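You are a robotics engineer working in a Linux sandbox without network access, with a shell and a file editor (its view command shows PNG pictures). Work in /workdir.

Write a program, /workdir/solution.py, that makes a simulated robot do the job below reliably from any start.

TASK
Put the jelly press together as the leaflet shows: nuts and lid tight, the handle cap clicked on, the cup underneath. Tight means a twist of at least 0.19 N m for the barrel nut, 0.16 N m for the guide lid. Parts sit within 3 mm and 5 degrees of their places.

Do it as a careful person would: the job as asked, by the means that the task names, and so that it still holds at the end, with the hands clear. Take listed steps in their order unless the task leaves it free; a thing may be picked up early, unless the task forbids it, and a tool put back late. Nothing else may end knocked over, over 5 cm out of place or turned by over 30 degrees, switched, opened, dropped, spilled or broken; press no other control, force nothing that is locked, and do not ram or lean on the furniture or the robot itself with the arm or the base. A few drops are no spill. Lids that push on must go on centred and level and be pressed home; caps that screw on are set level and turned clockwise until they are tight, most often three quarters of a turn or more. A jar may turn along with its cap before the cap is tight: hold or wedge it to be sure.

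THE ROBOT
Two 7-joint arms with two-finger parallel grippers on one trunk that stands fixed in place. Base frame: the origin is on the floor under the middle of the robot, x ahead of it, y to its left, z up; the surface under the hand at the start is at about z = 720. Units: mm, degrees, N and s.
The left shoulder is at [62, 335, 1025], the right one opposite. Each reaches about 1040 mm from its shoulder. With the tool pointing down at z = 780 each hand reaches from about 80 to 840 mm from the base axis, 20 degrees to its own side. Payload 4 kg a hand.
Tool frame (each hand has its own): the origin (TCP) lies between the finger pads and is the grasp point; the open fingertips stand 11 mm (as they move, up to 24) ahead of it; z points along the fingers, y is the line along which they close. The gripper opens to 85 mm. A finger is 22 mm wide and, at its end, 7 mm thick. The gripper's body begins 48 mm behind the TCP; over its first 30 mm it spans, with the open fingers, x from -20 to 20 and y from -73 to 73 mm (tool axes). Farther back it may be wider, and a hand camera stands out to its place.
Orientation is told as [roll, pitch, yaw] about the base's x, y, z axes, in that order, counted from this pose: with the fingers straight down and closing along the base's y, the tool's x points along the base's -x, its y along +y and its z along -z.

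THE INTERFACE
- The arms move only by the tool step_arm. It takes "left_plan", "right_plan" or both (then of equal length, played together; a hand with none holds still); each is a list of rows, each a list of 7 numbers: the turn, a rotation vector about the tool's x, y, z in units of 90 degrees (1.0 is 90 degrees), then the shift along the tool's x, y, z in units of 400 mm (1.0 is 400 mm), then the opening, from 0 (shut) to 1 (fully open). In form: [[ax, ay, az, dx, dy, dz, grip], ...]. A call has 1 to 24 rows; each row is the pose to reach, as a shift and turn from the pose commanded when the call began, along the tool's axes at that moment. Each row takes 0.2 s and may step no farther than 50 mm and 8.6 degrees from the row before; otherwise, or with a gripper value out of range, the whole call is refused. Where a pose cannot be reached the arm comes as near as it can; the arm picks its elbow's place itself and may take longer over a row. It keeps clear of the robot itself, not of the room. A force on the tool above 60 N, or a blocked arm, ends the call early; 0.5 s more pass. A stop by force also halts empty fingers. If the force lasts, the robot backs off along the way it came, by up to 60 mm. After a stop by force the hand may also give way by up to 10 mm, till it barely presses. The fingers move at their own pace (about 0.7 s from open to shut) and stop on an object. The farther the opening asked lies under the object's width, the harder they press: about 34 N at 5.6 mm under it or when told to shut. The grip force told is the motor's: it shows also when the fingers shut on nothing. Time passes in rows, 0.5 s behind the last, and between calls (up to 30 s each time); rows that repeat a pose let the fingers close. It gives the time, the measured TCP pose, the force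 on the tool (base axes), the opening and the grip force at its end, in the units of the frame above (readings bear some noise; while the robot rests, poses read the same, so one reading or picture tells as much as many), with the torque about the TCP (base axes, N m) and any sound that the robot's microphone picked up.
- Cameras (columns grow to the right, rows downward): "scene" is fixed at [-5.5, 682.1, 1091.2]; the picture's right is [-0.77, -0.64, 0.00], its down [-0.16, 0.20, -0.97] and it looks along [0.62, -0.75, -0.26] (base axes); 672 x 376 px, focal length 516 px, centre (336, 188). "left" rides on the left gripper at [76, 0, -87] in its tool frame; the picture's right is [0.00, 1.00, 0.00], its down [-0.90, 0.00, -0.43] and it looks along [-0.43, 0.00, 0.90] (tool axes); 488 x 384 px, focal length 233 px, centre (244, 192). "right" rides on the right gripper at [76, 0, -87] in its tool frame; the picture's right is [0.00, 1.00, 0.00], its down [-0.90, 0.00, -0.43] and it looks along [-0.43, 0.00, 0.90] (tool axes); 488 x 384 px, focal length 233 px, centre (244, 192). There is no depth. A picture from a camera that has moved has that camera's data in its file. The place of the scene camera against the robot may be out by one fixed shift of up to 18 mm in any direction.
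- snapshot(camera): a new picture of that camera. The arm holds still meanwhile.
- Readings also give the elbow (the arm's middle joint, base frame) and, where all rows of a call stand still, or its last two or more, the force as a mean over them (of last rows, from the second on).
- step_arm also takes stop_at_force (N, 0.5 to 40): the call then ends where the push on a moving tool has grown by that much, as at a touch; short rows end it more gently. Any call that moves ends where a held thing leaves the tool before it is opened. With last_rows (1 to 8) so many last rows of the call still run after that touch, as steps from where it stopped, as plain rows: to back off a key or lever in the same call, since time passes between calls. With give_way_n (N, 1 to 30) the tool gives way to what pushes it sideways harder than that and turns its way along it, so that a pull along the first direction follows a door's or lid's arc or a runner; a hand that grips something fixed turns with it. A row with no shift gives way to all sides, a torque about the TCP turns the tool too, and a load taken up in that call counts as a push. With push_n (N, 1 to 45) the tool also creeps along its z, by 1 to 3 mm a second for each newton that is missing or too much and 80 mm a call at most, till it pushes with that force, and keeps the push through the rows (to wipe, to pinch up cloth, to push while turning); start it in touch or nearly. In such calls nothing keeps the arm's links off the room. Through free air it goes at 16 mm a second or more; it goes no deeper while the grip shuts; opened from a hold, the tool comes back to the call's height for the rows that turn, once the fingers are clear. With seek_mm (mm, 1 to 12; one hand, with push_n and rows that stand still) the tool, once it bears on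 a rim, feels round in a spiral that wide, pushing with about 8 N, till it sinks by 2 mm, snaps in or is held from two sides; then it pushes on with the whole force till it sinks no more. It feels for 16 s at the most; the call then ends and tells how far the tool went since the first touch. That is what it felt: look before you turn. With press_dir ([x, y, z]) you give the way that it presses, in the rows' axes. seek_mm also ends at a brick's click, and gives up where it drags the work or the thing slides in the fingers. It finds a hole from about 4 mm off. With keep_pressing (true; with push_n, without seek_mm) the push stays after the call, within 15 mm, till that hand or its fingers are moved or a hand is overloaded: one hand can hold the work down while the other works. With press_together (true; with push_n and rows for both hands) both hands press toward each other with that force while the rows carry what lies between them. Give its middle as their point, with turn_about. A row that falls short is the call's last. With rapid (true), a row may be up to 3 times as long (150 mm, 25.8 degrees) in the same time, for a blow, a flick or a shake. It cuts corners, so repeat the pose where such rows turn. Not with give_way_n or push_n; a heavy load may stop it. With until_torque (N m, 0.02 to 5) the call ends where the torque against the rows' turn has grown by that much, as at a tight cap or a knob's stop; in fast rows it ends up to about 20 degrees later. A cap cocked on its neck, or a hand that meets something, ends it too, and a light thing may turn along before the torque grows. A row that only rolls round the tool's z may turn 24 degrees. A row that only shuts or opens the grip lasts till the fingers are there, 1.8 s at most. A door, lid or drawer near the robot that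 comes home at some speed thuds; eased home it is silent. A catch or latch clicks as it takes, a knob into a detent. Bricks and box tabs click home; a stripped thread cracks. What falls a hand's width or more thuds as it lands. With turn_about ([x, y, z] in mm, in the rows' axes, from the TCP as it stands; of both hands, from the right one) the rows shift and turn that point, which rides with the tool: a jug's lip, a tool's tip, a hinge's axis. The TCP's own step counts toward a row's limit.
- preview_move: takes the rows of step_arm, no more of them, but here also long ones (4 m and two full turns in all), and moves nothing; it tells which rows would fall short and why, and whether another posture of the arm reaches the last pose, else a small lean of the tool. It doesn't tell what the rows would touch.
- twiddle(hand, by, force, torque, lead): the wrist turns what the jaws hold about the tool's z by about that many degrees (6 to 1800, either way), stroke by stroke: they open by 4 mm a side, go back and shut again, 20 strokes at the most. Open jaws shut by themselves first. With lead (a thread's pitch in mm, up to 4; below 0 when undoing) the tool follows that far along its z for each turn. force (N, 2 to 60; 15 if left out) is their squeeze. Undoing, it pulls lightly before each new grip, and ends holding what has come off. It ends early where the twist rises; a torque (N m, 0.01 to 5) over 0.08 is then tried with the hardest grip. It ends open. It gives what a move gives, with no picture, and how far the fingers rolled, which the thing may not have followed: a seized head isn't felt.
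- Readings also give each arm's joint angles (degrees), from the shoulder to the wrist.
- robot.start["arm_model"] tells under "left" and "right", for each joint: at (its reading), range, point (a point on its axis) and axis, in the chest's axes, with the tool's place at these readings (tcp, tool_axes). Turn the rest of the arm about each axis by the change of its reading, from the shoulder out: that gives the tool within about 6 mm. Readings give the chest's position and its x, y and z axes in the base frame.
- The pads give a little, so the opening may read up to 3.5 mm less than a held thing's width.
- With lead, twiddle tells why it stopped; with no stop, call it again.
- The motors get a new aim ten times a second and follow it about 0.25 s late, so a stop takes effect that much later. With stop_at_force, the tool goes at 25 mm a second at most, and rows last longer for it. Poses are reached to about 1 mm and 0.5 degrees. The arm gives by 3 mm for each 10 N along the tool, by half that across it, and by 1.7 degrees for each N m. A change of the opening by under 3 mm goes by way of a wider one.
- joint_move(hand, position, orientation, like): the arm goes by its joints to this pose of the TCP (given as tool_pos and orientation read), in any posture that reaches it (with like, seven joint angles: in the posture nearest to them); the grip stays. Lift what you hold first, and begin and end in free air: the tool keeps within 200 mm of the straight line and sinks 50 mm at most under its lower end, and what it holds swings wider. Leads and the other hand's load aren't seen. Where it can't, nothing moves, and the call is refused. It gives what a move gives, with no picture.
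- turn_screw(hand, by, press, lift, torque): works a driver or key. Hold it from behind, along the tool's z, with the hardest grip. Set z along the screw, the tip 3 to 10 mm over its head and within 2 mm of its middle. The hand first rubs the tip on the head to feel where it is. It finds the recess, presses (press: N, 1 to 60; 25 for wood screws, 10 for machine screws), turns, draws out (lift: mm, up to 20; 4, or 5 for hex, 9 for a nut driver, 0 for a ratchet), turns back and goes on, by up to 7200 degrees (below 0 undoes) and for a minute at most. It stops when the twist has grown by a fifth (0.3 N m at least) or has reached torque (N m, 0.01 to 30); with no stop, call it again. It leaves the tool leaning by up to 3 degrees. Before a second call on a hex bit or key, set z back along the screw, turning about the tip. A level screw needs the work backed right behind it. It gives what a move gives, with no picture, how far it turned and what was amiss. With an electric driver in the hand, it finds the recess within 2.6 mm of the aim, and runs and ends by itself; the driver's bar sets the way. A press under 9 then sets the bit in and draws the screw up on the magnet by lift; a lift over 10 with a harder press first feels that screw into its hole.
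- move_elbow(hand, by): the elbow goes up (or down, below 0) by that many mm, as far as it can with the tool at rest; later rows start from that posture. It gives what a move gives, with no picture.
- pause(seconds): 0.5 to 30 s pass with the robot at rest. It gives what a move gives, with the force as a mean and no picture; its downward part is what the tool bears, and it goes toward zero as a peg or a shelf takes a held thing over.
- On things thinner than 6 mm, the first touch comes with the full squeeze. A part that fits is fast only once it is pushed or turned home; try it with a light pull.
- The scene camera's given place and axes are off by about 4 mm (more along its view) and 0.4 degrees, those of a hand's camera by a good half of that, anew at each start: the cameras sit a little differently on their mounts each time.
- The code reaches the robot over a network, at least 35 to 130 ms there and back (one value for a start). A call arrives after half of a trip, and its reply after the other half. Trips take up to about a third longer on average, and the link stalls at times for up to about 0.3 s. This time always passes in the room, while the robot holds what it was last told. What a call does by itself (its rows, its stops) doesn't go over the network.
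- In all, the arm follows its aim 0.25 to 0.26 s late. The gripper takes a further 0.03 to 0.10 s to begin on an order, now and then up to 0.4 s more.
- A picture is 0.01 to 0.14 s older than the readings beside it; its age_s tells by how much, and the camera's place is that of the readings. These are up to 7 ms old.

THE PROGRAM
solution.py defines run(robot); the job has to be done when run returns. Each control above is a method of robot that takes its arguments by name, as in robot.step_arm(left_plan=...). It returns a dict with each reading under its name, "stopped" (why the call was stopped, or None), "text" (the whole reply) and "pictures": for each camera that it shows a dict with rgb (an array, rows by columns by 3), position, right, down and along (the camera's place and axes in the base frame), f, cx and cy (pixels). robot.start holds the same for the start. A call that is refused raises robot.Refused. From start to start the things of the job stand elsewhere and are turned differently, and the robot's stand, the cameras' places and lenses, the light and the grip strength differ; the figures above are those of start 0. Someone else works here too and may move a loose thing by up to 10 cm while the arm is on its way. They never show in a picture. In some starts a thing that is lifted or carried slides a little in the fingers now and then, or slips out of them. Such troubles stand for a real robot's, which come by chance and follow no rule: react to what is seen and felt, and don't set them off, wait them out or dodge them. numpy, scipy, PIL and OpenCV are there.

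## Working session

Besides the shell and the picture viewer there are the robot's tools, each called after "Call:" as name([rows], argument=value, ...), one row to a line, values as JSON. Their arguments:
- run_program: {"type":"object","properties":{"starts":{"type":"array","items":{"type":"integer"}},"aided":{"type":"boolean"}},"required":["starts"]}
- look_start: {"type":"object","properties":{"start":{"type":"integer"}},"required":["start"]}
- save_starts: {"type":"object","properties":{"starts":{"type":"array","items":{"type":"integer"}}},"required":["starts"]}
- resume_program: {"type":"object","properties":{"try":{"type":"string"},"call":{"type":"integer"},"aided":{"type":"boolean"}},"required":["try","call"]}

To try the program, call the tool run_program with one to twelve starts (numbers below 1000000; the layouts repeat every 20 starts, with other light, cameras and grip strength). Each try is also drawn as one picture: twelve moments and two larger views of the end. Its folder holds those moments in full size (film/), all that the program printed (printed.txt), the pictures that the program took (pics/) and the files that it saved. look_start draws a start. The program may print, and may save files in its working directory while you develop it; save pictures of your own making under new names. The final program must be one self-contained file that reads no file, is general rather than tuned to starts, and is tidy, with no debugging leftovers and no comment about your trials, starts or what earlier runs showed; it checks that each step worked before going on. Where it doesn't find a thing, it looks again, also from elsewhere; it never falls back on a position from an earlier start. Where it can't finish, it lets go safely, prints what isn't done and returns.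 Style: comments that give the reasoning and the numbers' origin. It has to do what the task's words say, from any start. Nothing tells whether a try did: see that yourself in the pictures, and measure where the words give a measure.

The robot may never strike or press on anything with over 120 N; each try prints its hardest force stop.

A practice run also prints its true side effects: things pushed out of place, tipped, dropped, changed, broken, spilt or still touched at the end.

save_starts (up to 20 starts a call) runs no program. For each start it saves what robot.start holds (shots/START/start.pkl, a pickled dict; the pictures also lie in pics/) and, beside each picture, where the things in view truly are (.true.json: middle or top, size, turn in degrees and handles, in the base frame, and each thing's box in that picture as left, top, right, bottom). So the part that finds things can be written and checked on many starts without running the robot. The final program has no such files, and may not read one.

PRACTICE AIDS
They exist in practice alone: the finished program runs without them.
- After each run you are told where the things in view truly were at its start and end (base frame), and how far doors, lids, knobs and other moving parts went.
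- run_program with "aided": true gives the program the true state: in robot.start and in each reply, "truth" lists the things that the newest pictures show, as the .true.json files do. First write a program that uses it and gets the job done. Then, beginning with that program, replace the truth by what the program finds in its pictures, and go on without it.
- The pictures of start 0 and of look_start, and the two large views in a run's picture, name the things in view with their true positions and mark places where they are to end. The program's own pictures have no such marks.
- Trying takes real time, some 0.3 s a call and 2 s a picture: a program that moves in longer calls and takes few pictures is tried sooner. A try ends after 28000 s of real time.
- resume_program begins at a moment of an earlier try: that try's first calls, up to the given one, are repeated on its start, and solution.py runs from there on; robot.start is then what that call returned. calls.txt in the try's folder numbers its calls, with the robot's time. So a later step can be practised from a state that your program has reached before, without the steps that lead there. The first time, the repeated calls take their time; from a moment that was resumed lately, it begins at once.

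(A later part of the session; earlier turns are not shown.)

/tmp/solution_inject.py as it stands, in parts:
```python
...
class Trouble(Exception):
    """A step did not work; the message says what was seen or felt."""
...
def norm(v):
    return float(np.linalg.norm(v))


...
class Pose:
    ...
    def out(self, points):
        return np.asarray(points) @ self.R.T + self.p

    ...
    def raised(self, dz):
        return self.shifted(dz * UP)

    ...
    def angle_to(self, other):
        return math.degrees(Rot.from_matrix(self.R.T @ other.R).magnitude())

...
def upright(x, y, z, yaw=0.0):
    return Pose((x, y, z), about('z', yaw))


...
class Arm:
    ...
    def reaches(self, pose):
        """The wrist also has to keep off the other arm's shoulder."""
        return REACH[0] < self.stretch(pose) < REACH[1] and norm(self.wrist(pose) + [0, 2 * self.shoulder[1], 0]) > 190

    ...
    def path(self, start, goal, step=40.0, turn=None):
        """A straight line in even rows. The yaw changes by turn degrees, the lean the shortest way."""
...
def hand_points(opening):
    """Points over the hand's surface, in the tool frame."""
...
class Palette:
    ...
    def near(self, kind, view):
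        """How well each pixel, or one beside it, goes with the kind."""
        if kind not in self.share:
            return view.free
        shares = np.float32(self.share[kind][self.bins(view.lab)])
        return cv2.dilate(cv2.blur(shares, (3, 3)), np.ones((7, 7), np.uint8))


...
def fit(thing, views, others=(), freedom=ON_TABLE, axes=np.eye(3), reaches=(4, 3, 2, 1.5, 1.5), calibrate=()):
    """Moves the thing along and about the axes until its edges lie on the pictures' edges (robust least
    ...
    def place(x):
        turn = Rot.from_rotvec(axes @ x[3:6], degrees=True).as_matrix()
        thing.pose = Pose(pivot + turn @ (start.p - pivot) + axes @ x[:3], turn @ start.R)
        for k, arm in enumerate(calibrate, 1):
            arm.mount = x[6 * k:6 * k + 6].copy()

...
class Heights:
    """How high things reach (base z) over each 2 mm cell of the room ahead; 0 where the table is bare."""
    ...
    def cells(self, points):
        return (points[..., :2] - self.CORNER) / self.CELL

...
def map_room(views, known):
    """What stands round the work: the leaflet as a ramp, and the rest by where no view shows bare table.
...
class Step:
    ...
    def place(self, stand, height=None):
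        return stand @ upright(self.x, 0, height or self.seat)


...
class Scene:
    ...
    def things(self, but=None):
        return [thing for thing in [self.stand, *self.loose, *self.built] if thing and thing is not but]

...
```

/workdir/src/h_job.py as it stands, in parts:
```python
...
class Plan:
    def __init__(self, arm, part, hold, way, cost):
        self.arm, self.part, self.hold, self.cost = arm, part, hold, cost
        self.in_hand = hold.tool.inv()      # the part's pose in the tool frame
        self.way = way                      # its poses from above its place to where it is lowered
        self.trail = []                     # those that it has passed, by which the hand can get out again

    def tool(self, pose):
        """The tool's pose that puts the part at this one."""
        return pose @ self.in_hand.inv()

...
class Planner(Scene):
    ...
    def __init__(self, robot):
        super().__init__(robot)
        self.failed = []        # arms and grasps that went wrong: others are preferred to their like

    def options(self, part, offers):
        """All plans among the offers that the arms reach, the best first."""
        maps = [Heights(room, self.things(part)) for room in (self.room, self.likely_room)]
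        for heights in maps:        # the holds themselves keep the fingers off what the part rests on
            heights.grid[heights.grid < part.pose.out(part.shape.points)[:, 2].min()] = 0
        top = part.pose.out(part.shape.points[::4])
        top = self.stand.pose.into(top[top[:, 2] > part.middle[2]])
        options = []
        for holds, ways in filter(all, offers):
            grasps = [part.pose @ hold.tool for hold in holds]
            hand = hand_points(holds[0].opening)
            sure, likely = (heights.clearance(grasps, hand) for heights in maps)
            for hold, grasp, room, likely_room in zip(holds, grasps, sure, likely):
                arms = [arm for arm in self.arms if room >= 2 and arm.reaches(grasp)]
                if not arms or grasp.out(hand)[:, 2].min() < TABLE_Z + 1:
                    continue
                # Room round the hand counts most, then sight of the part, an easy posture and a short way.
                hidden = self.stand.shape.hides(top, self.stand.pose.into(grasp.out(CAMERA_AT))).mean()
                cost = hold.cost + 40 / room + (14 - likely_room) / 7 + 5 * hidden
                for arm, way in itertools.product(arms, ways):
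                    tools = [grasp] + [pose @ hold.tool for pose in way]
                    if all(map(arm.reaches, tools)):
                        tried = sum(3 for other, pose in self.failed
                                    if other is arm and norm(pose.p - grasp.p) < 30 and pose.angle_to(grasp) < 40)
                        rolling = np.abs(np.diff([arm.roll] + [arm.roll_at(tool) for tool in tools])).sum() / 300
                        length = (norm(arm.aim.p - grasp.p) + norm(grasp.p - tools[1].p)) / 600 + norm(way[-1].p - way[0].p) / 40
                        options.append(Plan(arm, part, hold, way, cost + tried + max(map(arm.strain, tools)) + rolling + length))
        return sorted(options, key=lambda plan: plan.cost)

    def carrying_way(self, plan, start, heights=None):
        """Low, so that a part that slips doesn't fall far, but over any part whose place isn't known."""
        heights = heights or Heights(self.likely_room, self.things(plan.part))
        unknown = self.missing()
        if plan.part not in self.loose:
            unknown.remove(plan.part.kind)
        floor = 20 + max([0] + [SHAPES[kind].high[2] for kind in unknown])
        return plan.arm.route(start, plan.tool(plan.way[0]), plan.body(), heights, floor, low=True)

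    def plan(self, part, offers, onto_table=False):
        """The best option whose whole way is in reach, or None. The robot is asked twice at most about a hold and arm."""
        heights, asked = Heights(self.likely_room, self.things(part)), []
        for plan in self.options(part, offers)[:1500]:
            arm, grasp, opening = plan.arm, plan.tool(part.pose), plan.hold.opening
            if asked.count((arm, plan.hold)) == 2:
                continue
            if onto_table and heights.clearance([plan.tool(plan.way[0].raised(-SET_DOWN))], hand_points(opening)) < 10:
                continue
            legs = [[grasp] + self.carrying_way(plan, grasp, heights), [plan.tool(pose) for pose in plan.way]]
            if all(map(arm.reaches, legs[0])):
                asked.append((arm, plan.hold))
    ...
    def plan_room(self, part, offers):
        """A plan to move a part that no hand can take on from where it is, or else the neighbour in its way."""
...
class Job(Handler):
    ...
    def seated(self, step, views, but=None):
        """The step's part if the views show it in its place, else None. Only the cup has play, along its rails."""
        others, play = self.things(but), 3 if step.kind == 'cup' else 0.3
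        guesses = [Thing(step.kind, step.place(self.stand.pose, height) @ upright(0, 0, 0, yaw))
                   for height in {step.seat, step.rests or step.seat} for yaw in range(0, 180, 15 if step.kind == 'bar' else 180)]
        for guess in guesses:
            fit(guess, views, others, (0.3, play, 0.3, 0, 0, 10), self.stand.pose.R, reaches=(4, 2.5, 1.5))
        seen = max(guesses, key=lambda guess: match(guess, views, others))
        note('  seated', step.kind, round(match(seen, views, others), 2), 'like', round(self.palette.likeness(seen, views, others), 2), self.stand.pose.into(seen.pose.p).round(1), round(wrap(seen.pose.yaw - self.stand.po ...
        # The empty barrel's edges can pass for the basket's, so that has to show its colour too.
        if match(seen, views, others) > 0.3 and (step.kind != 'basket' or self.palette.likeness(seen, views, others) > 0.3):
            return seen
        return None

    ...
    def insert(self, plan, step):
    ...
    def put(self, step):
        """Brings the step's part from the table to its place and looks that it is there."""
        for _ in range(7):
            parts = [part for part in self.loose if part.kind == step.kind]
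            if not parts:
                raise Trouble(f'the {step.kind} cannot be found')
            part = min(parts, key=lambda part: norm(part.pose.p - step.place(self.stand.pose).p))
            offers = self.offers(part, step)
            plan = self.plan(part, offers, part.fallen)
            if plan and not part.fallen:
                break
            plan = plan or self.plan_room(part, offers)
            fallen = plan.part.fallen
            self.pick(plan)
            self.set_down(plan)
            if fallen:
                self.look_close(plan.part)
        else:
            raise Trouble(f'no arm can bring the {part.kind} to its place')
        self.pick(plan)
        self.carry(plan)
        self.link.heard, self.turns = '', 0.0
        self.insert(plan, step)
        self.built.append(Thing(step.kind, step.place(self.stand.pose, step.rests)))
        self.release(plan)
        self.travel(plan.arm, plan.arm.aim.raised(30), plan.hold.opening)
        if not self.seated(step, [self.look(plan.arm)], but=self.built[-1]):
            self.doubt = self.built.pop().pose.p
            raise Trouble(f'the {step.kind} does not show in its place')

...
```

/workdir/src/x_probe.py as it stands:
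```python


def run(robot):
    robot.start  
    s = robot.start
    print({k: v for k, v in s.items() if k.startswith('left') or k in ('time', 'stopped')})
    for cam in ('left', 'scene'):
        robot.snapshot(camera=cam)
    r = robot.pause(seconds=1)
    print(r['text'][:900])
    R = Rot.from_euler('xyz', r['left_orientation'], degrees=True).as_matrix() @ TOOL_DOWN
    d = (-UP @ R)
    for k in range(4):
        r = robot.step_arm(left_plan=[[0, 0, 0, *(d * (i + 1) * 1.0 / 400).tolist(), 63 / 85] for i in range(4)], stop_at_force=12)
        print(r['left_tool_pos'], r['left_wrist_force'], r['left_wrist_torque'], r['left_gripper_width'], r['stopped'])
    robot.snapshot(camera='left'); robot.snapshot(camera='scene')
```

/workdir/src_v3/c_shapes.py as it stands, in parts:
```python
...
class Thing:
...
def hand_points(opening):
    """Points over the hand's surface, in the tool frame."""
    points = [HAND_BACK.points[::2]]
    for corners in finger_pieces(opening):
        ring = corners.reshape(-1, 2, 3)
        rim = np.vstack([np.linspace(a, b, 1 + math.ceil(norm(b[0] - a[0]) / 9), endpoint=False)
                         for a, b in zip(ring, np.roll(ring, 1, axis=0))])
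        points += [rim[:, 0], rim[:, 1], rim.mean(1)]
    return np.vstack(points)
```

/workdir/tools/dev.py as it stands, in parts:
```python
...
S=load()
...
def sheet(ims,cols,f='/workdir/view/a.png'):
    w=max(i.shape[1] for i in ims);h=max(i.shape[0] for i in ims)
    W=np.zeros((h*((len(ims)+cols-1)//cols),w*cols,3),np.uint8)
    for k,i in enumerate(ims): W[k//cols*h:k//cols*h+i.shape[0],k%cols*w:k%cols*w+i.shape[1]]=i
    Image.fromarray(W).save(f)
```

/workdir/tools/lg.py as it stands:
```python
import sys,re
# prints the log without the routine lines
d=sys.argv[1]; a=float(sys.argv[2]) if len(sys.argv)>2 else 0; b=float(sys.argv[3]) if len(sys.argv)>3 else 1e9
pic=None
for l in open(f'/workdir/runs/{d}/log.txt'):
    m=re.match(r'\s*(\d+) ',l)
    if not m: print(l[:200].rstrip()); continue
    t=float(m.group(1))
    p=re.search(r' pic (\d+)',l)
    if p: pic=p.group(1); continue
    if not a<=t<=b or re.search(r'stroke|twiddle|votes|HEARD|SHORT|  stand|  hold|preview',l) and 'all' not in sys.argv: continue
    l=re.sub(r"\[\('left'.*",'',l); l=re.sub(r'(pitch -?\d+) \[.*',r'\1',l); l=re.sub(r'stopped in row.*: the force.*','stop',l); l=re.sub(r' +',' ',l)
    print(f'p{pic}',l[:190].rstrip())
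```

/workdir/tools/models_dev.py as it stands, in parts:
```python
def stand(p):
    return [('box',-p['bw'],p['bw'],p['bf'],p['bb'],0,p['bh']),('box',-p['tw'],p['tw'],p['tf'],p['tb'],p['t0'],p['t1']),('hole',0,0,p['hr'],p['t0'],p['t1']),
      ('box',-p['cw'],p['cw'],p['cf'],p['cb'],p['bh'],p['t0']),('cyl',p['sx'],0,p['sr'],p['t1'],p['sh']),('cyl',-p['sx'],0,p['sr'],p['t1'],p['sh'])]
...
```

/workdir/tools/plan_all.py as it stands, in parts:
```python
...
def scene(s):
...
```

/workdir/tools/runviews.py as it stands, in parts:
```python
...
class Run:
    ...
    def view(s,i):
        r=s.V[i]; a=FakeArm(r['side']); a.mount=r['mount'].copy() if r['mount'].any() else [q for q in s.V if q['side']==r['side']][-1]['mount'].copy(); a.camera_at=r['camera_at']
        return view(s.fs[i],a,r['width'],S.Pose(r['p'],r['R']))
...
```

```bash
cd /workdir && for s in 12 13 14; do echo == $s; python3 tools/lg.py 023_start$s 96 | grep -E "DROP|seated (basket|plunger)|lowered (basket|plunger)|found (basket|plunger)|(basket|plunger) (left|right) at|TROUBLE|NO SLIDE|seated cup|aside" | cut -c1-170 ; done
```

```text
== 12
p13  124 TROUBLE the barrel is no longer where it was
p22  246 DROP barrel 12 of 14 from [ 0. 0. 114.]
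p22  246 TROUBLE dropped
p41  709 basket left at [470. 170. 720.] yaw 120 to 117 pitch 0
p43  729 DROP basket 8 of 12 from [-13. -27. 148.]
p43  729 TROUBLE dropped
p46  746 seated basket 0.39 like 0.0 [ 0.1 0. 74.3] 0.0 err[121.9 -11.7 85.8] tilt90
p46  746 found basket 0.58 [471. 124. 741.] axis [0.99 0.12 0. ] err[-1.4 -0.5 -1. ] tilt90 next [(0.58, [-1.0, -0.1, 0.0])]
p50  774 found basket 0.71 [539. 134. 741.] axis [-0.99 -0.12 0.01] err[-0.2 0.4 -0.5] tilt90 next [(0.5, [1.0, 0.1, 0.0])]
p50  788 basket right at [539. 134. 741.] yaw -173 to 97 pitch 37
p52  822 lowered basket short 0.3 xy [-0.3 0. ] [0.6 0.4 0. ] stop
p56  858 found basket 1.16 [495. 294. 720.] axis [0. 0. 1.] err[-0.9 0.3 0.5] next [(0.44, [-0.0, -0.0, -1.0])]
p56  858 basket left at [495. 294. 720.] yaw -136 to -158 pitch 0
p58  880 DROP basket 11 of 14 from [-15. -8. 148.]
p58  880 TROUBLE dropped
p61  899 seated basket 0.3 like 0.0 [-0.4 0. 74.1] 0.0 err[130.8 -22.2 85.6] tilt90
p61  899 found basket 0.54 [463. 136. 741.] axis [0.99 0.12 0. ] err[-1.2 0.4 -1. ] tilt90 next [(0.53, [-1.0, -0.1, 0.0])]
p65  930 found basket 0.67 [530. 145. 741.] axis [-0.99 -0.13 0.01] err[-0.2 0.1 -0.4] tilt90 next [(0.56, [1.0, 0.1, 0.0])]
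p65  943 basket right at [530. 145. 741.] yaw -172 to 98 pitch 37
p67  977 lowered basket short 0.5 xy [0.4 1.3] [0. 1.6 1.5]
p71  1014 found basket 1.15 [497. 295. 720.] axis [0. 0. 1.] err[-0.3 -0.1 0.5] next [(0.45, [-0.0, -0.0, -1.0])]
p71  1014 basket left at [497. 295. 720.] yaw 180 to 157 pitch 0
p74  1048 lowered basket short -2.2 xy [0.8 0. ] [ 0.1 -0.3 -2.5]
p75  1052 seated basket 0.7 like 0.83 [ 0.1 0.1 74.5] -0.0 err[-1. -0.7 0. ]
p75  1052 plunger left at [392. 175. 720.] yaw 135 to 132 pitch 0
p77  1074 DROP plunger 14 of 16 from [ 0. 0. 158.]
p77  1074 TROUBLE dropped
p80  1090 seated plunger 0.19 like 0.37 [-0.1 -0.1 77.5] 0.0 err[219.8 23.5 130. ] tilt98
p80  1090 found plunger 0.45 [427. 33. 740.] axis [-0.31 0.94 -0.13] err[-0.7 0.2 -0.3] tilt98 next [(0.13, [0.0, 0.0, 1.0])]
p84  1139 found plunger 0.43 [427. 33. 740.] axis [-0.31 0.94 -0.13] err[-0.8 -0.1 -0.3] tilt98 next [(0.09, [0.0, 0.0, 1.0])]
p88  1196 plunger right at [427. 33. 740.] yaw -72 to -72 pitch -33
p90  1222 TROUBLE carrying the plunger: stopped in row 14 (right hand): the held thing left the tool; the commanded pose is now the measured one
p93  1240 seated plunger -0.13 like 0.36 [-0. -0. 77.5] -0.0 err[157.8 43.4 78. ]
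p93  1240 found plunger 0.61 [469. 74. 720.] axis [0. 0. 1.] err[-0.6 -0.4 0.5] next [(0.11, [0.1, -1.0, 0.0])]
p97  1275 found plunger 0.59 [469. 74. 720.] axis [0. 0. 1.] err[-0.8 -0.4 0.5] next [(0.19, [-0.1, 1.0, 0.0])]
p97  1297 plunger left at [469. 74. 720.] yaw -165 to -148 pitch 0
p99  1316 DROP plunger 9 of 12 from [ 2. -15. 158.]
p99  1316 TROUBLE dropped
p111  1405 seated plunger -0.11 like 0.31 [ 0.1 -0. 77.5] 0.0 err[136.9 20.1 130. ] tilt98
p111  1405 found plunger 0.42 [555. 105. 740.] axis [-0.98 -0.13 -0.13] err[ 0.8 0. -0.3] tilt98 next [(0.12, [1.0, 0.0, 0.0])]
p115  1457 found plunger 0.45 [554. 105. 740.] axis [-0.98 -0.12 -0.13] err[-0.1 0.1 -0.3] tilt98 next [(0.1, [1.0, 0.2, 0.0])]
p115  1478 plunger right at [554. 105. 740.] yaw -173 to 127 pitch 49
p117  1511 lowered plunger short -0.1 xy [-0.1 -0.2] [0. 0. 0.4] stop
p121  1532 found plunger 0.56 [423. 160. 720.] axis [0. 0. 1.] err[-0.6 -0.4 0.5] next [(0.11, [-0.1, 1.0, -0.1])]
p121  1554 plunger left at [423. 160. 720.] yaw -165 to -168 pitch 0
p124  1586 lowered plunger short 0.3 xy [0.6 0.4] [0.8 0.3 2.7]
p125  1590 seated plunger 0.6 like 0.2 [ 0. 0.2 77.4] -0.0 err[-0.9 -0.8 -0.1]
p127  1610 DROP lid 15 of 17 from [ 0. -0. 223.]
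p127  1610 TROUBLE dropped
p134  1666 aside lid left [454. 141. 759.] 131
p152  1912 DROP bar 15 of 19 from [ 3. -30. 223.]
p152  1912 TROUBLE dropped
p161  1972 DROP bar 6 of 15 from [ 9. -83. 161.]
p161  1972 TROUBLE dropped
p174  2072 DROP cap 8 of 17 from [-68. -76. 174.]
p174  2072 TROUBLE dropped
p181  2120 TROUBLE no arm can bring the cap to its place
p181  2120 TROUBLE no arm can bring the cap to its place
p193  2239 TROUBLE no arm can bring the cap to its place
p193  2239 TROUBLE no arm can bring the cap to its place
p193  2239 TROUBLE no arm can bring the cap to its place
== 13
p13  121 TROUBLE the barrel is no longer where it was
p22  237 DROP barrel 6 of 15 from [-108. -7. 137.]
p22  237 TROUBLE dropped
p41  695 basket left at [435. 310. 720.] yaw 135 to 127 pitch 0
p43  714 DROP basket 12 of 16 from [-25. -23. 148.]
p43  714 TROUBLE dropped
p46  730 seated basket 0.27 like 0.0 [-0.4 0.2 74.3] 0.0 err[110.7 -62.6 85.8] tilt90
p46  730 found basket 0.53 [490. 222. 741.] axis [ 0.49 -0.87 0. ] err[-0.6 0.7 -1. ] tilt90 next [(0.51, [-0.5, 0.9, 0.0])]
p50  760 found basket 0.65 [523. 162. 741.] axis [-0.49 0.87 0. ] err[-0.3 -0.4 -1. ] tilt90 next [(0.42, [0.5, -0.9, 0.0])]
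p54  787 basket left at [523. 162. 741.] yaw 119 to 59 pitch 45
p56  816 lowered basket short 0.0 xy [ 0.3 -0.5] [ 1. -0.3 -0.5] stop
p60  834 found basket 1.15 [452. 244. 720.] axis [0. 0. 1.] err[ 0.3 -0.4 0.5] next [(0.48, [-0.0, -0.0, -1.0])]
p60  834 basket left at [452. 244. 720.] yaw -120 to -128 pitch 0
p62  856 DROP basket 7 of 14 from [-47. -62. 148.]
p62  856 TROUBLE dropped
p65  876 seated basket 0.37 like 0.0 [-0.4 0.1 74.5] -0.0 err[147.6 -54.7 86. ] tilt90
p65  876 found basket 0.5 [435. 183. 741.] axis [1. 0.04 0. ] err[-1.1 0.5 -1. ] tilt90 next [(0.49, [-1.0, -0.0, 0.0])]
p69  905 found basket 0.63 [504. 186. 741.] axis [-1. -0.04 0. ] err[ 0.5 0.5 -1. ] tilt90 next [(0.51, [1.0, 0.0, 0.0])]
p69  918 basket right at [504. 186. 741.] yaw -178 to 92 pitch 45
p71  951 lowered basket short 0.9 xy [0.5 0.3] [-0.2 0.2 0.4] stop
p75  985 found basket 1.13 [500. 297. 720.] axis [0. 0. 1.] err[-0.6 -0.3 0.5] next [(0.5, [-0.0, -0.0, -1.0])]
p75  985 basket left at [500. 297. 720.] yaw -120 to -128 pitch 0
p78  1018 lowered basket short -1.6 xy [0.2 0.1] [-0.8 -0.1 -2.1]
p79  1022 seated basket 0.8 like 0.75 [ 0.1 0.2 74.5] -0.0 err[-0.3 -0.1 0. ]
p79  1022 plunger left at [503. 49. 720.] yaw -150 to -138 pitch 0
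p81  1039 DROP plunger 6 of 12 from [ 28. -42. 158.]
p81  1039 TROUBLE dropped
p84  1058 seated plunger -0.07 like 0.04 [-0. -0.2 77.5] 0.0 err[52.4 36. 64. ]
p84  1058 found plunger 0.67 [565. 93. 734.] axis [0. 0. 1.] err[ 0.3 -0.1 0.5] next [(0.22, [0.8, 0.6, -0.1])]
p88  1097 found plunger 0.67 [565. 92. 734.] axis [0. 0. 1.] err[ 0.2 -0.6 0.5] next [(0.12, [0.0, 1.0, 0.0])]
p88  1097 plunger left at [565. 92. 734.] yaw 180 to -168 pitch 0
p90  1129 DROP plunger 7 of 15 from [ 26. -40. 158.]
p90  1129 TROUBLE dropped
p93  1147 seated plunger -0.1 like 0.03 [-0.1 -0.1 77.5] 0.0 err[52.4 35. 64. ]
p93  1147 found plunger 0.63 [565. 94. 734.] axis [0. 0. 1.] err[0.2 0.1 0.5] next [(0.18, [-0.2, 1.0, 0.0])]
p97  1185 found plunger 0.67 [565. 94. 734.] axis [0. 0. 1.] err[0. 0.1 0.5] next [(0.19, [-0.0, 1.0, -0.1])]
p97  1185 plunger left at [565. 94. 734.] yaw 0 to 12 pitch 0
p100  1234 lowered plunger short 0.7 xy [-0.1 -0.4] [-0.4 -0.4 -0.1] stop
p101  1238 seated plunger 0.68 like 0.17 [ 0.4 0.1 77.6] -0.0 err[-0.3 0.6 0.1]
p107  1374 DROP bar 13 of 17 from [ 8. -27. 223.]
p107  1374 TROUBLE dropped
p120  1462 DROP bar 8 of 16 from [ 24. -67. 183.]
p120  1462 TROUBLE dropped
p137  1604 DROP cup 5 of 10 from [ 51. -97. 63.]
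p137  1604 TROUBLE dropped
p140  1619 seated cup 0.01 like 0.0 [ 0.1 1.2 14. ] 1.1 err[106.1 83.5 14. ] yaw3.1
p147  1732 NO SLIDE
p148  1739 seated cup 0.57 like 0.96 [ 0.1 -1.7 14. ] -0.6 err[ 4.1 -0.8 -0. ] yaw-0.6
p152  1769 seated cup 0.49 like 0.65 [-0.1 -2.3 13.9] -1.0 err[ 3.6 -0.5 -0.1] yaw-1.0
p156  1828 seated cup 0.56 like 0.73 [ 0. -1.6 14.1] 0.1 err[ 2.2 -0.1 0.1] yaw0.1
== 14
p13  126 DROP barrel 15 of 18 from [-11. 11. 114.]
p13  126 TROUBLE dropped
p35  638 basket right at [368. 108. 720.] yaw 180 to 163 pitch 0
p37  658 DROP basket 4 of 14 from [-118. -34. 134.]
p37  658 TROUBLE dropped
p40  678 seated basket 0.57 like 0.0 [ 0.1 0.1 74.6] -0.0 err[ 75.8 -131.1 75.1]
p40  678 found basket 1.09 [383. 77. 720.] axis [0. 0. 1.] err[0.5 0.2 0.5] next [(0.49, [-0.0, -0.0, -1.0])]
p44  704 found basket 1.06 [384. 77. 720.] axis [0. 0. 1.] err[ 0.6 -0.1 0.5] next [(0.47, [-0.0, -0.0, -1.0])]
p44  704 basket right at [384. 77. 720.] yaw 135 to 118 pitch 0
p46  727 DROP basket 6 of 16 from [-105. -31. 136.]
p46  727 TROUBLE dropped
p49  748 seated basket 0.52 like 0.0 [-0. -0.3 74.5] -0.0 err[ 50.4 -117. 75. ]
p49  748 found basket 1.06 [408. 64. 720.] axis [0. 0. 1.] err[-0. 0.7 0.5] next [(0.44, [-0.0, -0.0, -1.0])]
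p53  774 found basket 1.04 [408. 63. 720.] axis [0. 0. 1.] err[-0.1 0.4 0.5] next [(0.45, [-0.0, -0.0, -1.0])]
p53  774 basket right at [408. 63. 720.] yaw -75 to -92 pitch 0
p56  810 lowered basket short -1.4 xy [-0.6 -0.1] [ 0.3 0.7 -2.1]
p57  814 seated basket 0.79 like 0.87 [-0.1 0. 74.5] -0.0 err[0.7 0.1 0. ]
p57  814 plunger right at [623. -23. 720.] yaw -60 to -57 pitch 0
p59  830 DROP plunger 11 of 17 from [ 2. 56. 158.]
p59  830 TROUBLE dropped
p62  845 seated plunger -0.16 like 0.04 [-0. 0. 77.5] 0.0 err[-161.3 -34.9 130. ] tilt98
p62  845 found plunger 0.42 [559. -33. 740.] axis [ 0.97 0.21 -0.13] err[ 1.3 -0. -0.3] tilt98 next [(0.18, [-0.9, -0.0, -0.4])]
p66  884 found plunger 0.41 [558. -32. 740.] axis [ 0.97 0.21 -0.13] err[ 1. 0.3 -0.3] tilt98 next [(0.14, [-0.5, 0.8, -0.3])]
p66  884 aside plunger right [438. 83. 750.] -48
p66  884 plunger right at [558. -32. 740.] yaw -168 to -138 pitch -8
p68  940 lowered plunger short 0.2 xy [0.5 0.5] [0.5 0.5 0. ] stop
p72  963 found plunger 0.45 [441. 81. 740.] axis [ 0.72 0.68 -0.13] err[ 0. 0.2 -0.3] tilt98 next [(0.21, [-0.9, -0.3, -0.1])]
p72  981 plunger left at [441. 81. 740.] yaw 44 to -166 pitch 49
p74  1010 lowered plunger short 1.0 xy [-0.3 -0. ] [0.3 0.6 0.8] stop
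p78  1033 found plunger 0.57 [376. 98. 720.] axis [0. 0. 1.] err[0.5 0.1 0.5] next [(0.14, [-1.0, -0.3, -0.1])]
p78  1033 plunger left at [376. 98. 720.] yaw -120 to -137 pitch 0
p80  1059 DROP plunger 8 of 14 from [-55. -16. 158.]
p80  1059 TROUBLE dropped
p83  1079 seated plunger 0.01 like 0.07 [ 0. 0.1 77.5] 0.0 err[ 101.7 -144. 130. ] tilt98
p83  1079 found plunger 0.39 [394. 39. 740.] axis [-0.59 0.8 -0.13] err[-0.6 0.9 -0.3] tilt98 next [(0.22, [0.5, -0.8, -0.3])]
p87  1118 found plunger 0.43 [395. 39. 740.] axis [-0.59 0.8 -0.13] err[ 0. 0.9 -0.3] tilt98 next [(0.19, [-0.1, 0.1, -1.0])]
p87  1142 plunger right at [395. 39. 740.] yaw 126 to -144 pitch 49
p89  1175 lowered plunger short 0.7 xy [-0.1 0.7] [0.6 0.2 0.9] stop
p93  1189 found plunger 0.58 [317. 56. 720.] axis [0. 0. 1.] err[-0.1 -0.3 0.5] next [(0.22, [-0.8, -0.6, -0.1])]
p93  1189 plunger right at [317. 56. 720.] yaw 150 to 133 pitch 0
p96  1228 lowered plunger short 0.8 xy [-0. 0.1] [ 0. -0.7 0.4] stop
p97  1233 seated plunger 0.6 like 0.18 [-0.2 0.1 77.6] -0.0 err[0.6 0.3 0.1]
p103  1342 DROP bar 5 of 19 from [ 26. -148. 98.]
p103  1342 TROUBLE dropped
p112  1426 DROP bar 8 of 17 from [ 15. -85. 158.]
p112  1426 TROUBLE dropped
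p129  1593 DROP cup 11 of 13 from [ 0. -82. 113.]
p129  1593 TROUBLE dropped
p132  1608 seated cup -0.03 like 0.0 [ 0.1 -1. 14. ] -0.2 err[156.7 49.7 14. ] yaw28.9
p139  1723 NO SLIDE
p140  1730 seated cup 0.53 like 1.0 [-0.1 -2.8 14. ] 0.2 err[2.9 0.3 0. ] yaw0.3
p144  1747 seated cup 0.52 like 0.76 [-0. -2.5 13.9] 0.5 err[ 3.3 0.1 -0.1] yaw0.7
p148  1786 seated cup 0.64 like 0.77 [ 0.1 -3.1 14. ] 0.3 err[-0.3 0.1 -0. ] yaw0.4
p152  1823 seated cup 0.62 like 0.73 [ 0.1 0.4 13.9] -0.0 err[ 0. -0. -0.1] yaw0.1
```

```bash
cd /workdir && grep -rl "dropped, not" runs/ | head; tail -3 runs/023_start13/printed.txt; for s in runs/022_start*; do echo "$s: $(tail -1 $s/printed.txt) | $(grep -E 'DROP' $s/log.txt | sed -E 's/ +/ /g; s/ [0-9]+ of [0-9]+ from//' | tr '\n' ';')"; done; ls runs/023_start13
```

```text
dropped
dropped
The press is put together.
runs/022_start0: The press is put together. |  476 DROP basket [-135. -115. 38.]; 566 DROP plunger [-98. 125. 56.];
runs/022_start1: Not done: basket, plunger, lid, bar, cap, cup, the last check |  492 DROP basket [ -7. -11. 148.];
runs/022_start11: Not done: bar, cap, cup, the last check |  605 DROP lid [-136. 94. 76.]; 776 DROP bar [ -0. -0. 223.];
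runs/022_start12: Not done: bar, cap, cup, the last check |  917 DROP bar [ 1. -14. 223.];
runs/022_start13: Not done: barrel, nut, nut, basket, plunger, lid, bar, cap, cup, the last check |  126 DROP barrel [-56. 9. 137.];
runs/022_start2: The press is put together. |  688 DROP plunger [ 65. -11. 158.]; 986 DROP bar [-26. -86. 164.];
runs/022_start28: The press is put together. |  131 DROP barrel [-11. 6. 137.]; 745 DROP lid [ 10. 0. 223.];
runs/022_start3: The press is put together. |  120 DROP barrel [185. 17. 39.]; 801 DROP lid [-71. -71. 123.];
runs/022_start4: Not done: plunger, lid, bar, cap, cup, the last check |  499 DROP basket [ 0. 0. 148.]; 1791 DROP plunger [ 13. 1. 158.];
runs/022_start5: Not done: barrel, nut, nut, basket, plunger, lid, bar, cap, cup, the last check |  145 DROP barrel [-16. -94. 89.];
runs/022_start7: The press is put together. |  462 DROP basket [-105. -108. 63.]; 700 DROP bar [ 13. -74. 169.];
runs/022_start9: Not done: lid, bar, cap, cup, the last check |  467 DROP basket [-129. -83. 88.]; 595 DROP lid [ 51. 13. 223.];
calls.txt
film
film.png
log.txt
pics
printed.txt
solution.py
views.pkl
```

```bash
cd /workdir && rm src/x_probe.py
python3 - <<'E'
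import sys; sys.path.insert(0,'tools'); from sub import sub
sub('c_shapes.py',
("        points += [rim[:, 0], rim[:, 1], rim.mean(1)]\n","        points += list(np.linspace(rim[:, 0], rim[:, 1], 4))      # so close that no ear of the barrel passes between\n"))
sub('h_job.py',
("""        self.trail = []                     # those that it has passed, by which the hand can get out again
""","""        self.trail = []                     # those that it has passed, by which the hand can get out again
        self.onto_table = False             # rather than to its place on the press
"""),
("""        self.failed = []        # arms and grasps that went wrong: others are preferred to their like
""","""        self.failed = []        # arms and grasps that went wrong: others are preferred, and none is tried a third time
        self.wary = False       # whether the hand must keep off all that is only likely to stand round the work
"""),
("if room >= 2 and arm.reaches(grasp)]","if (likely_room if self.wary else room) >= 2 and arm.reaches(grasp)]"),
("cost = hold.cost + 40 / room + (14 - likely_room) / 7 + 5 * hidden","cost = hold.cost + 40 / room + (14 - likely_room) / 7 + 3 * (likely_room == 0) + 5 * hidden"),
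("""                    if all(map(arm.reaches, tools)):
                        tried = sum(3 for other, pose in self.failed
                                    if other is arm and norm(pose.p - grasp.p) < 30 and pose.angle_to(grasp) < 40)
""","""                    tried = sum(other is arm and norm(pose.p - grasp.p) < 30 and pose.angle_to(grasp) < 40
                                for other, pose in self.failed)
                    if tried < 2 and all(map(arm.reaches, tools)):
"""),
("cost + tried + max(map(arm.strain, tools))","cost + 3 * tried + max(map(arm.strain, tools))"),
("""*legs):
                        return plan
""","""*legs):
                        plan.onto_table = onto_table
                        return plan
"""),
("""                    return plan
        raise Trouble(f'no arm can bring the {part.kind} to its place')
""","""                    return plan
        return None

    def choose(self, part, step):
        \"\"\"The next move toward getting the part to its place. To turn a fallen part, the hand leans far and its back
        comes low over the table; so that part is rather moved to a roomier spot first.\"\"\"
        offers = self.offers(part, step)
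        for self.wary in (True, False) if part.fallen else (False,):
            plan = self.plan(part, offers, part.fallen) or self.plan_room(part, offers)
            if plan:
                return plan
        raise Trouble(f'no arm can bring the {part.kind} to its place')
"""),
("""            offers = self.offers(part, step)
            plan = self.plan(part, offers, part.fallen)
            if plan and not part.fallen:
                break
            plan = plan or self.plan_room(part, offers)
""","""            plan = self.choose(part, step)
            if not plan.onto_table:
                break
"""),
("""        others, play = self.things(but), 3 if step.kind == 'cup' else 0.3
        guesses = [Thing(step.kind, step.place(self.stand.pose, height) @ upright(0, 0, 0, yaw))
                   for height in {step.seat, step.rests or step.seat} for yaw in range(0, 180, 15 if step.kind == 'bar' else 180)]
        for guess in guesses:
            fit(guess, views, others, (0.3, play, 0.3, 0, 0, 10), self.stand.pose.R, reaches=(4, 2.5, 1.5))
""","""        others, cup = self.things(but), step.kind == 'cup'
        tries = itertools.product({step.seat, step.rests or step.seat}, (0, -3, -6, -9) if cup else (0,),
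                                  range(0, 180, 15) if step.kind == 'bar' else (0,))
        guesses = [Thing(step.kind, step.place(self.stand.pose, height) @ upright(0, y, 0, yaw)) for height, y, yaw in tries]
        for guess in guesses:
            fit(guess, views, others, (0.3, 3 if cup else 0.3, 0.3, 0, 0, 10), self.stand.pose.R, reaches=(4, 2.5, 1.5))
"""))
E
cat tools/plan_all.py tools/plan_fallen.py
```

```text
import sys; sys.path.insert(0,'/workdir/tools')
from dev import *
class FakeRobot:
    class Refused(Exception): pass
    def __init__(s,st): s.start=st
    def preview_move(s,**k): return {'text':'ok'}
def setpose(job,arm,P):
    arm.aim=P; job.link.last=dict(job.link.last); L=job.link.last
    L[arm.side+'_tool_pos']=P.p; L[arm.side+'_orientation']=S.Rot.from_matrix(P.R@S.TOOL_DOWN).as_euler('xyz',degrees=True)
    L[arm.side+'_joint angles']=[0,10,0,80,0,80]+[arm.sign*arm.roll_at(P)]
def scene(s):
    st=pickle.load(open(f'/workdir/shots/{s}/start.pkl','rb')); T={}
    for c in ['scene','left','right']:
        for t in json.load(open(f'/workdir/shots/{s}/pics/000_{c}.true.json'))['things']: T[(t['name'],tuple(t['centre']))]=t
    T=list(T.values())
    if s in STARTS: T+=pickle.load(open(f'/workdir/runs/011_start{s}/truth.pkl','rb'))
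    th=things(T); job=S.Job(FakeRobot(st)); job.stand=[t for t in th if t.kind=='stand'][0]; job.loose=[t for t in th if t.kind!='stand']
    for a in job.arms: setpose(job,a,S.tool_pose((440,480*a.sign,1080),-90*a.sign))
    job.use=lambda arm:None; job.first_spots=np.array([t.middle for t in job.things()]); job.log=[]
    def sd(p): p.part.pose=p.way[0].raised(-S.SET_DOWN); job.log.append(f'[aside {p.part.kind} {p.arm.side} {p.part.pose.p[:2].round()} {p.part.pose.yaw:.0f}]')

    job.sd=sd; lf=[t for t in T if t['name']=='leaflet' and abs(t['centre'][1])<300]
    if lf:
        foot=S.upright(*lf[0]['centre'][:2],720,lf[0]['yaw']); foot=S.Pose(foot.out((0,-99,0)),foot.R)
        xy=np.dstack(np.meshgrid(np.arange(601)*2.,np.arange(601)*2.-600,)+(np.zeros((601,601)),)); x,y,_=np.moveaxis(foot.into(xy),-1,0)
        m=(y>0)&(abs(x)<260); job.room.grid[m]=720+np.minimum(1.73*y[m],275)
    return job,bool(lf)
if __name__=='__main__':
  for s in map(int,sys.argv[1:] or range(20)):
    job,lf=scene(s); out=[]; t0=time.time()
    for step in S.STEPS:
        parts=[p for p in job.loose if p.kind==step.kind]
        part=min(parts,key=lambda p:S.norm(p.pose.p-step.place(job.stand.pose).p))
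        try:
            ways=job.offers(part,step); pl=job.plan(part,ways)
            if not pl: job.sd(job.plan_room(part,ways)); out.append(job.log[-1]); pl=job.plan(part,ways)
            g=pl.tool(part.pose)
            cl=S.Heights(job.room,job.things(part)).clearance([g],S.hand_points(pl.hold.opening))[0]
            out.append(f"{step.kind[:4]}:{pl.arm.side[0].upper()}{np.degrees(np.arcsin(g.R[2,0])):+.0f}"+(f"/c{cl:.0f}" if cl<14 else '')+('/side' if step.kind=='cup' and S.norm(pl.way[0].p-pl.way[1].p)>100 else ''))
            for a in job.arms: setpose(job,a,pl.tool(pl.way[-1]).raised(40) if a is pl.arm else S.tool_pose((440,480*a.sign,1080),-90*a.sign))
        except S.Trouble as e: out.append(step.kind.upper()+':NONE')
        job.loose.remove(part); job.built.append(S.Thing(step.kind,step.place(job.stand.pose)))
    print(s,'' if lf else '(no leaflet)',' '.join(out),f'{time.time()-t0:.0f}s',flush=True)
import sys; sys.path.insert(0,'/workdir/tools')
from cases import *
import plan_all
from multiprocessing import Pool
cv2.setNumThreads(1)
C={c['name']:c for c in cases()+injected('022_*')+injected('020_*')}; poses=pickle.load(open('/tmp/poses.pkl','rb'))
def one(name):
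    c=C[name]; r=c['run']; t0=time.time(); job,_=plan_all.scene(int(r.d.split('start')[-1])%20); th=r.things(c['views'][0])
    job.stand=th[0]; job.built=[t for t in th[1:] if t.pose.p[2]>730]; job.loose=[t for t in th[1:] if t.pose.p[2]<=730]
    part=S.Thing(c['kind'],S.Pose(*poses[name])); job.loose.append(part); job.missing=lambda:['bar']*0
    job.carrying_way=lambda plan,start,heights=None: plan.arm.route(start,plan.tool(plan.way[0]),plan.body(),heights,20,low=True)
    step=[s for s in S.STEPS if s.kind==c['kind']][0]; out=[]
    try:
        for _ in range(6):
            offers=job.offers(part,step); pl=job.plan(part,offers,part.fallen); how='turn'
            if pl and not part.fallen: out.append('PUT%s'%pl.arm.side[0]); break
            if not pl: pl=job.plan_room(part,offers); how='aside '+pl.part.kind
            g=pl.tool(pl.part.pose); pl.part.pose=pl.way[0].raised(-10)
            out.append('%s %s lean%.0f cost%.0f->%.0f;'%(how,pl.arm.side[0],np.degrees(np.arccos(-g.R[2,2])),pl.cost,np.degrees(np.arccos(pl.part.pose.R[2,2].clip(-1,1)))))
    except S.Trouble as e: out.append('NONE')
    print(name,c['truth']['tilt'],job.stand.pose.into(c['truth']['centre']).round(),*out,'%.0fs'%(time.time()-t0),flush=True)
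if __name__=='__main__':
    with Pool(2) as pool: pool.map(one,[n for n in poses if poses[n] and (len(sys.argv)<2 or n in sys.argv)],1)
```

```bash
cd /workdir && python3 - <<'E'
import sys; sys.path.insert(0,'tools'); from sub import sub
sub('h_job.py',
("""        offers = self.offers(part, step)
        for self.wary in (True, False) if part.fallen else (False,):
            plan = self.plan(part, offers, part.fallen) or self.plan_room(part, offers)
""","""        offers = self.offers(part, step)
        order = ((True, False), (True, True), (False, True), (False, False)) if part.fallen else ((False, False), (False, True))
        for self.wary, aside in order:
            plan = self.plan_room(part, offers) if aside else self.plan(part, offers, part.fallen)
"""))
E
cat > tools/replan.py <<'E'
"""offline planning at a picture of a run, with that run's real map: replan.py run:pic:kind ..."""
import sys; sys.path.insert(0,'/workdir/tools')
from cases import *
import plan_all
from multiprocessing import Pool
cv2.setNumThreads(1)
def job_at(run,i):
    r=Run(run); job,_=plan_all.scene(int(run.split('start')[-1])%20); first=r.things(12)
    job.first_spots=np.array([t.middle for t in first]); job.room,job.likely_room=S.map_room([r.view(k) for k in range(12)],first)
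    th=r.things(i); job.stand=th[0]; near=lambda t:any(S.norm(t.pose.p-s.place(job.stand.pose).p)<8 for s in S.STEPS if s.kind==t.kind)
    job.built=[t for t in th[1:] if near(t)]; job.loose=[t for t in th[1:] if not near(t)]
    return job,r
def one(a):
    run,i,kind=a.split(':'); job,r=job_at(run,int(i)); t0=time.time(); part=[p for p in job.loose if p.kind==kind][0]
    step=[s for s in S.STEPS if s.kind==kind][0]; out=[]; im=np.dstack([(job.likely_room.grid>0)*120,(job.room.grid>0)*120,(S.Heights(things=job.things()).grid>0)*255]).astype('u1')
    try:
        for _ in range(6):
            pl=job.choose(part,step); g=pl.tool(pl.part.pose)
            for u,v in job.room.cells(g.out(S.hand_points(pl.hold.opening))[g.out(S.hand_points(pl.hold.opening))[:,2]<805]).astype(int): im[v,u]=255
            if not pl.onto_table: out.append('PUT%s'%pl.arm.side[0]); break
            pl.part.pose=pl.way[0].raised(-10)
            out.append('%s%s %s lean%.0f at%s cost%.0f->%.0f;'%(pl.part.kind,'' if job.wary else '(bold)',pl.arm.side[0],np.degrees(np.arccos(-g.R[2,2])),pl.hold.tool.p.round(),pl.cost,np.degrees(np.arccos(pl.part.pose.R[2,2].clip(-1,1)))))
    except S.Trouble as e: out.append('NONE')
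    print(a,*out,'%.0fs'%(time.time()-t0),flush=True)
    return np.ascontiguousarray(im[150:550,80:430].transpose(1,0,2)[::-1,::-1])
if __name__=='__main__':
    with Pool(2) as pool: sheet(pool.map(one,sys.argv[1:],1),3)
E
python3 tools/lg.py 023_start3 780 830 | cut -c1-150; python3 tools/lg.py 023_start5 96 | tail -12 | cut -c1-150; export OMP_NUM_THREADS=1 OPENBLAS_NUM_THREADS=1; python3 tools/replan.py 023_start0:21:barrel 023_start4:21:barrel 023_start7:30:barrel 023_start9:37:barrel 023_start2:46:barrel
```

```text
p50  805 found basket 0.41 [503. 260. 741.] axis [ 1. -0.07 0. ] err[-0.4 0.6 0. ] tilt90 next [(0.38, [-1.0, 0.1, 0.0])]
p50  805 basket left at [503. 260. 741.] yaw 176 to -124 pitch -37
p51  818 sees basket 0.77 [ 0.2 -0.2 0. ] err[-0.2 0.5 0. ] tilt90
p51  824 TROUBLE reaching for the basket: stop
p75  1031 TROUBLE no arm can bring the basket to its place
p78  1074 gone basket 0.22 err[-0. 1. 2.] tilt90
p78  1074 seated basket 0.32 like 0.16 [-0.2 0. 74.1] 0.0 err[28.9 9.3 64.6] tilt90
p78  1074 found basket 0.41 [530. 2. 762.] axis [ 0.07 0.98 -0.2 ] err[ 15.9 -22.6 -7.4] tilt90 next [(0.34, [0.0, -0.9, -0.5])]
p82  1108 found basket 0.34 [552. 64. 797.] axis [-0.81 0.01 -0.58] err[ 9.1 7.7 15. ] tilt90 next [(0.3, [-0.2, 0.6, 0.8])]
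p82  1108 TROUBLE no arm can bring the basket to its place
p85  1157 gone basket 0.17 err[ 9.1 7.7 15. ] tilt90
p85  1157 seated basket 0.31 like 0.17 [-0.2 0. 74.2] 0.0 err[28.9 9.3 64.7] tilt90
p85  1157 found basket 0.43 [568. 10. 773.] axis [-0.45 0.88 -0.18] err[ 36.5 -17.8 3.9] tilt90 next [(0.33, [0.0, -0.8, -0.6])]
p89  1195 found basket 0.45 [511. 79. 752.] axis [-0.22 -0.86 0.46] err[-12.7 -6.9 4.3] tilt90 next [(0.24, [0.3, 0.8, -0.4])]
p89  1195 TROUBLE no arm can bring the basket to its place
p89  1195 END 3
023_start4:21:barrel barrel l lean8 at[-3. 16. 63.] cost10->90; barrel l lean8 at[-3. 16. 63.] cost8->90; barrel l lean45 at[-2.  7. 56.] cost7->0; PUTl 15s
023_start0:21:barrel barrel(bold) l lean53 at[-1.  5. 71.] cost14->0; PUTl 36s
023_start7:30:barrel barrel l lean0 at[-2. 10. 48.] cost5->90; barrel(bold) l lean45 at[-2.  7. 56.] cost12->0; PUTl 38s
023_start2:46:barrel barrel l lean0 at[ 2. 10. 48.] cost5->90; barrel l lean61 at[ 1.  5. 57.] cost12->0; PUTl 9s
023_start9:37:barrel barrel l lean0 at[ 0. 11. 44.] cost5->90; barrel l lean0 at[ 0. 11. 44.] cost5->90; barrel l lean0 at[ 0. 11. 44.] cost6->90; barrel l lean0 at[ 0. 11. 44.] cost5->90; barrel(bold) l lean45 at[ 0.  8. 56.] cost13->0; PUTl 53s
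```

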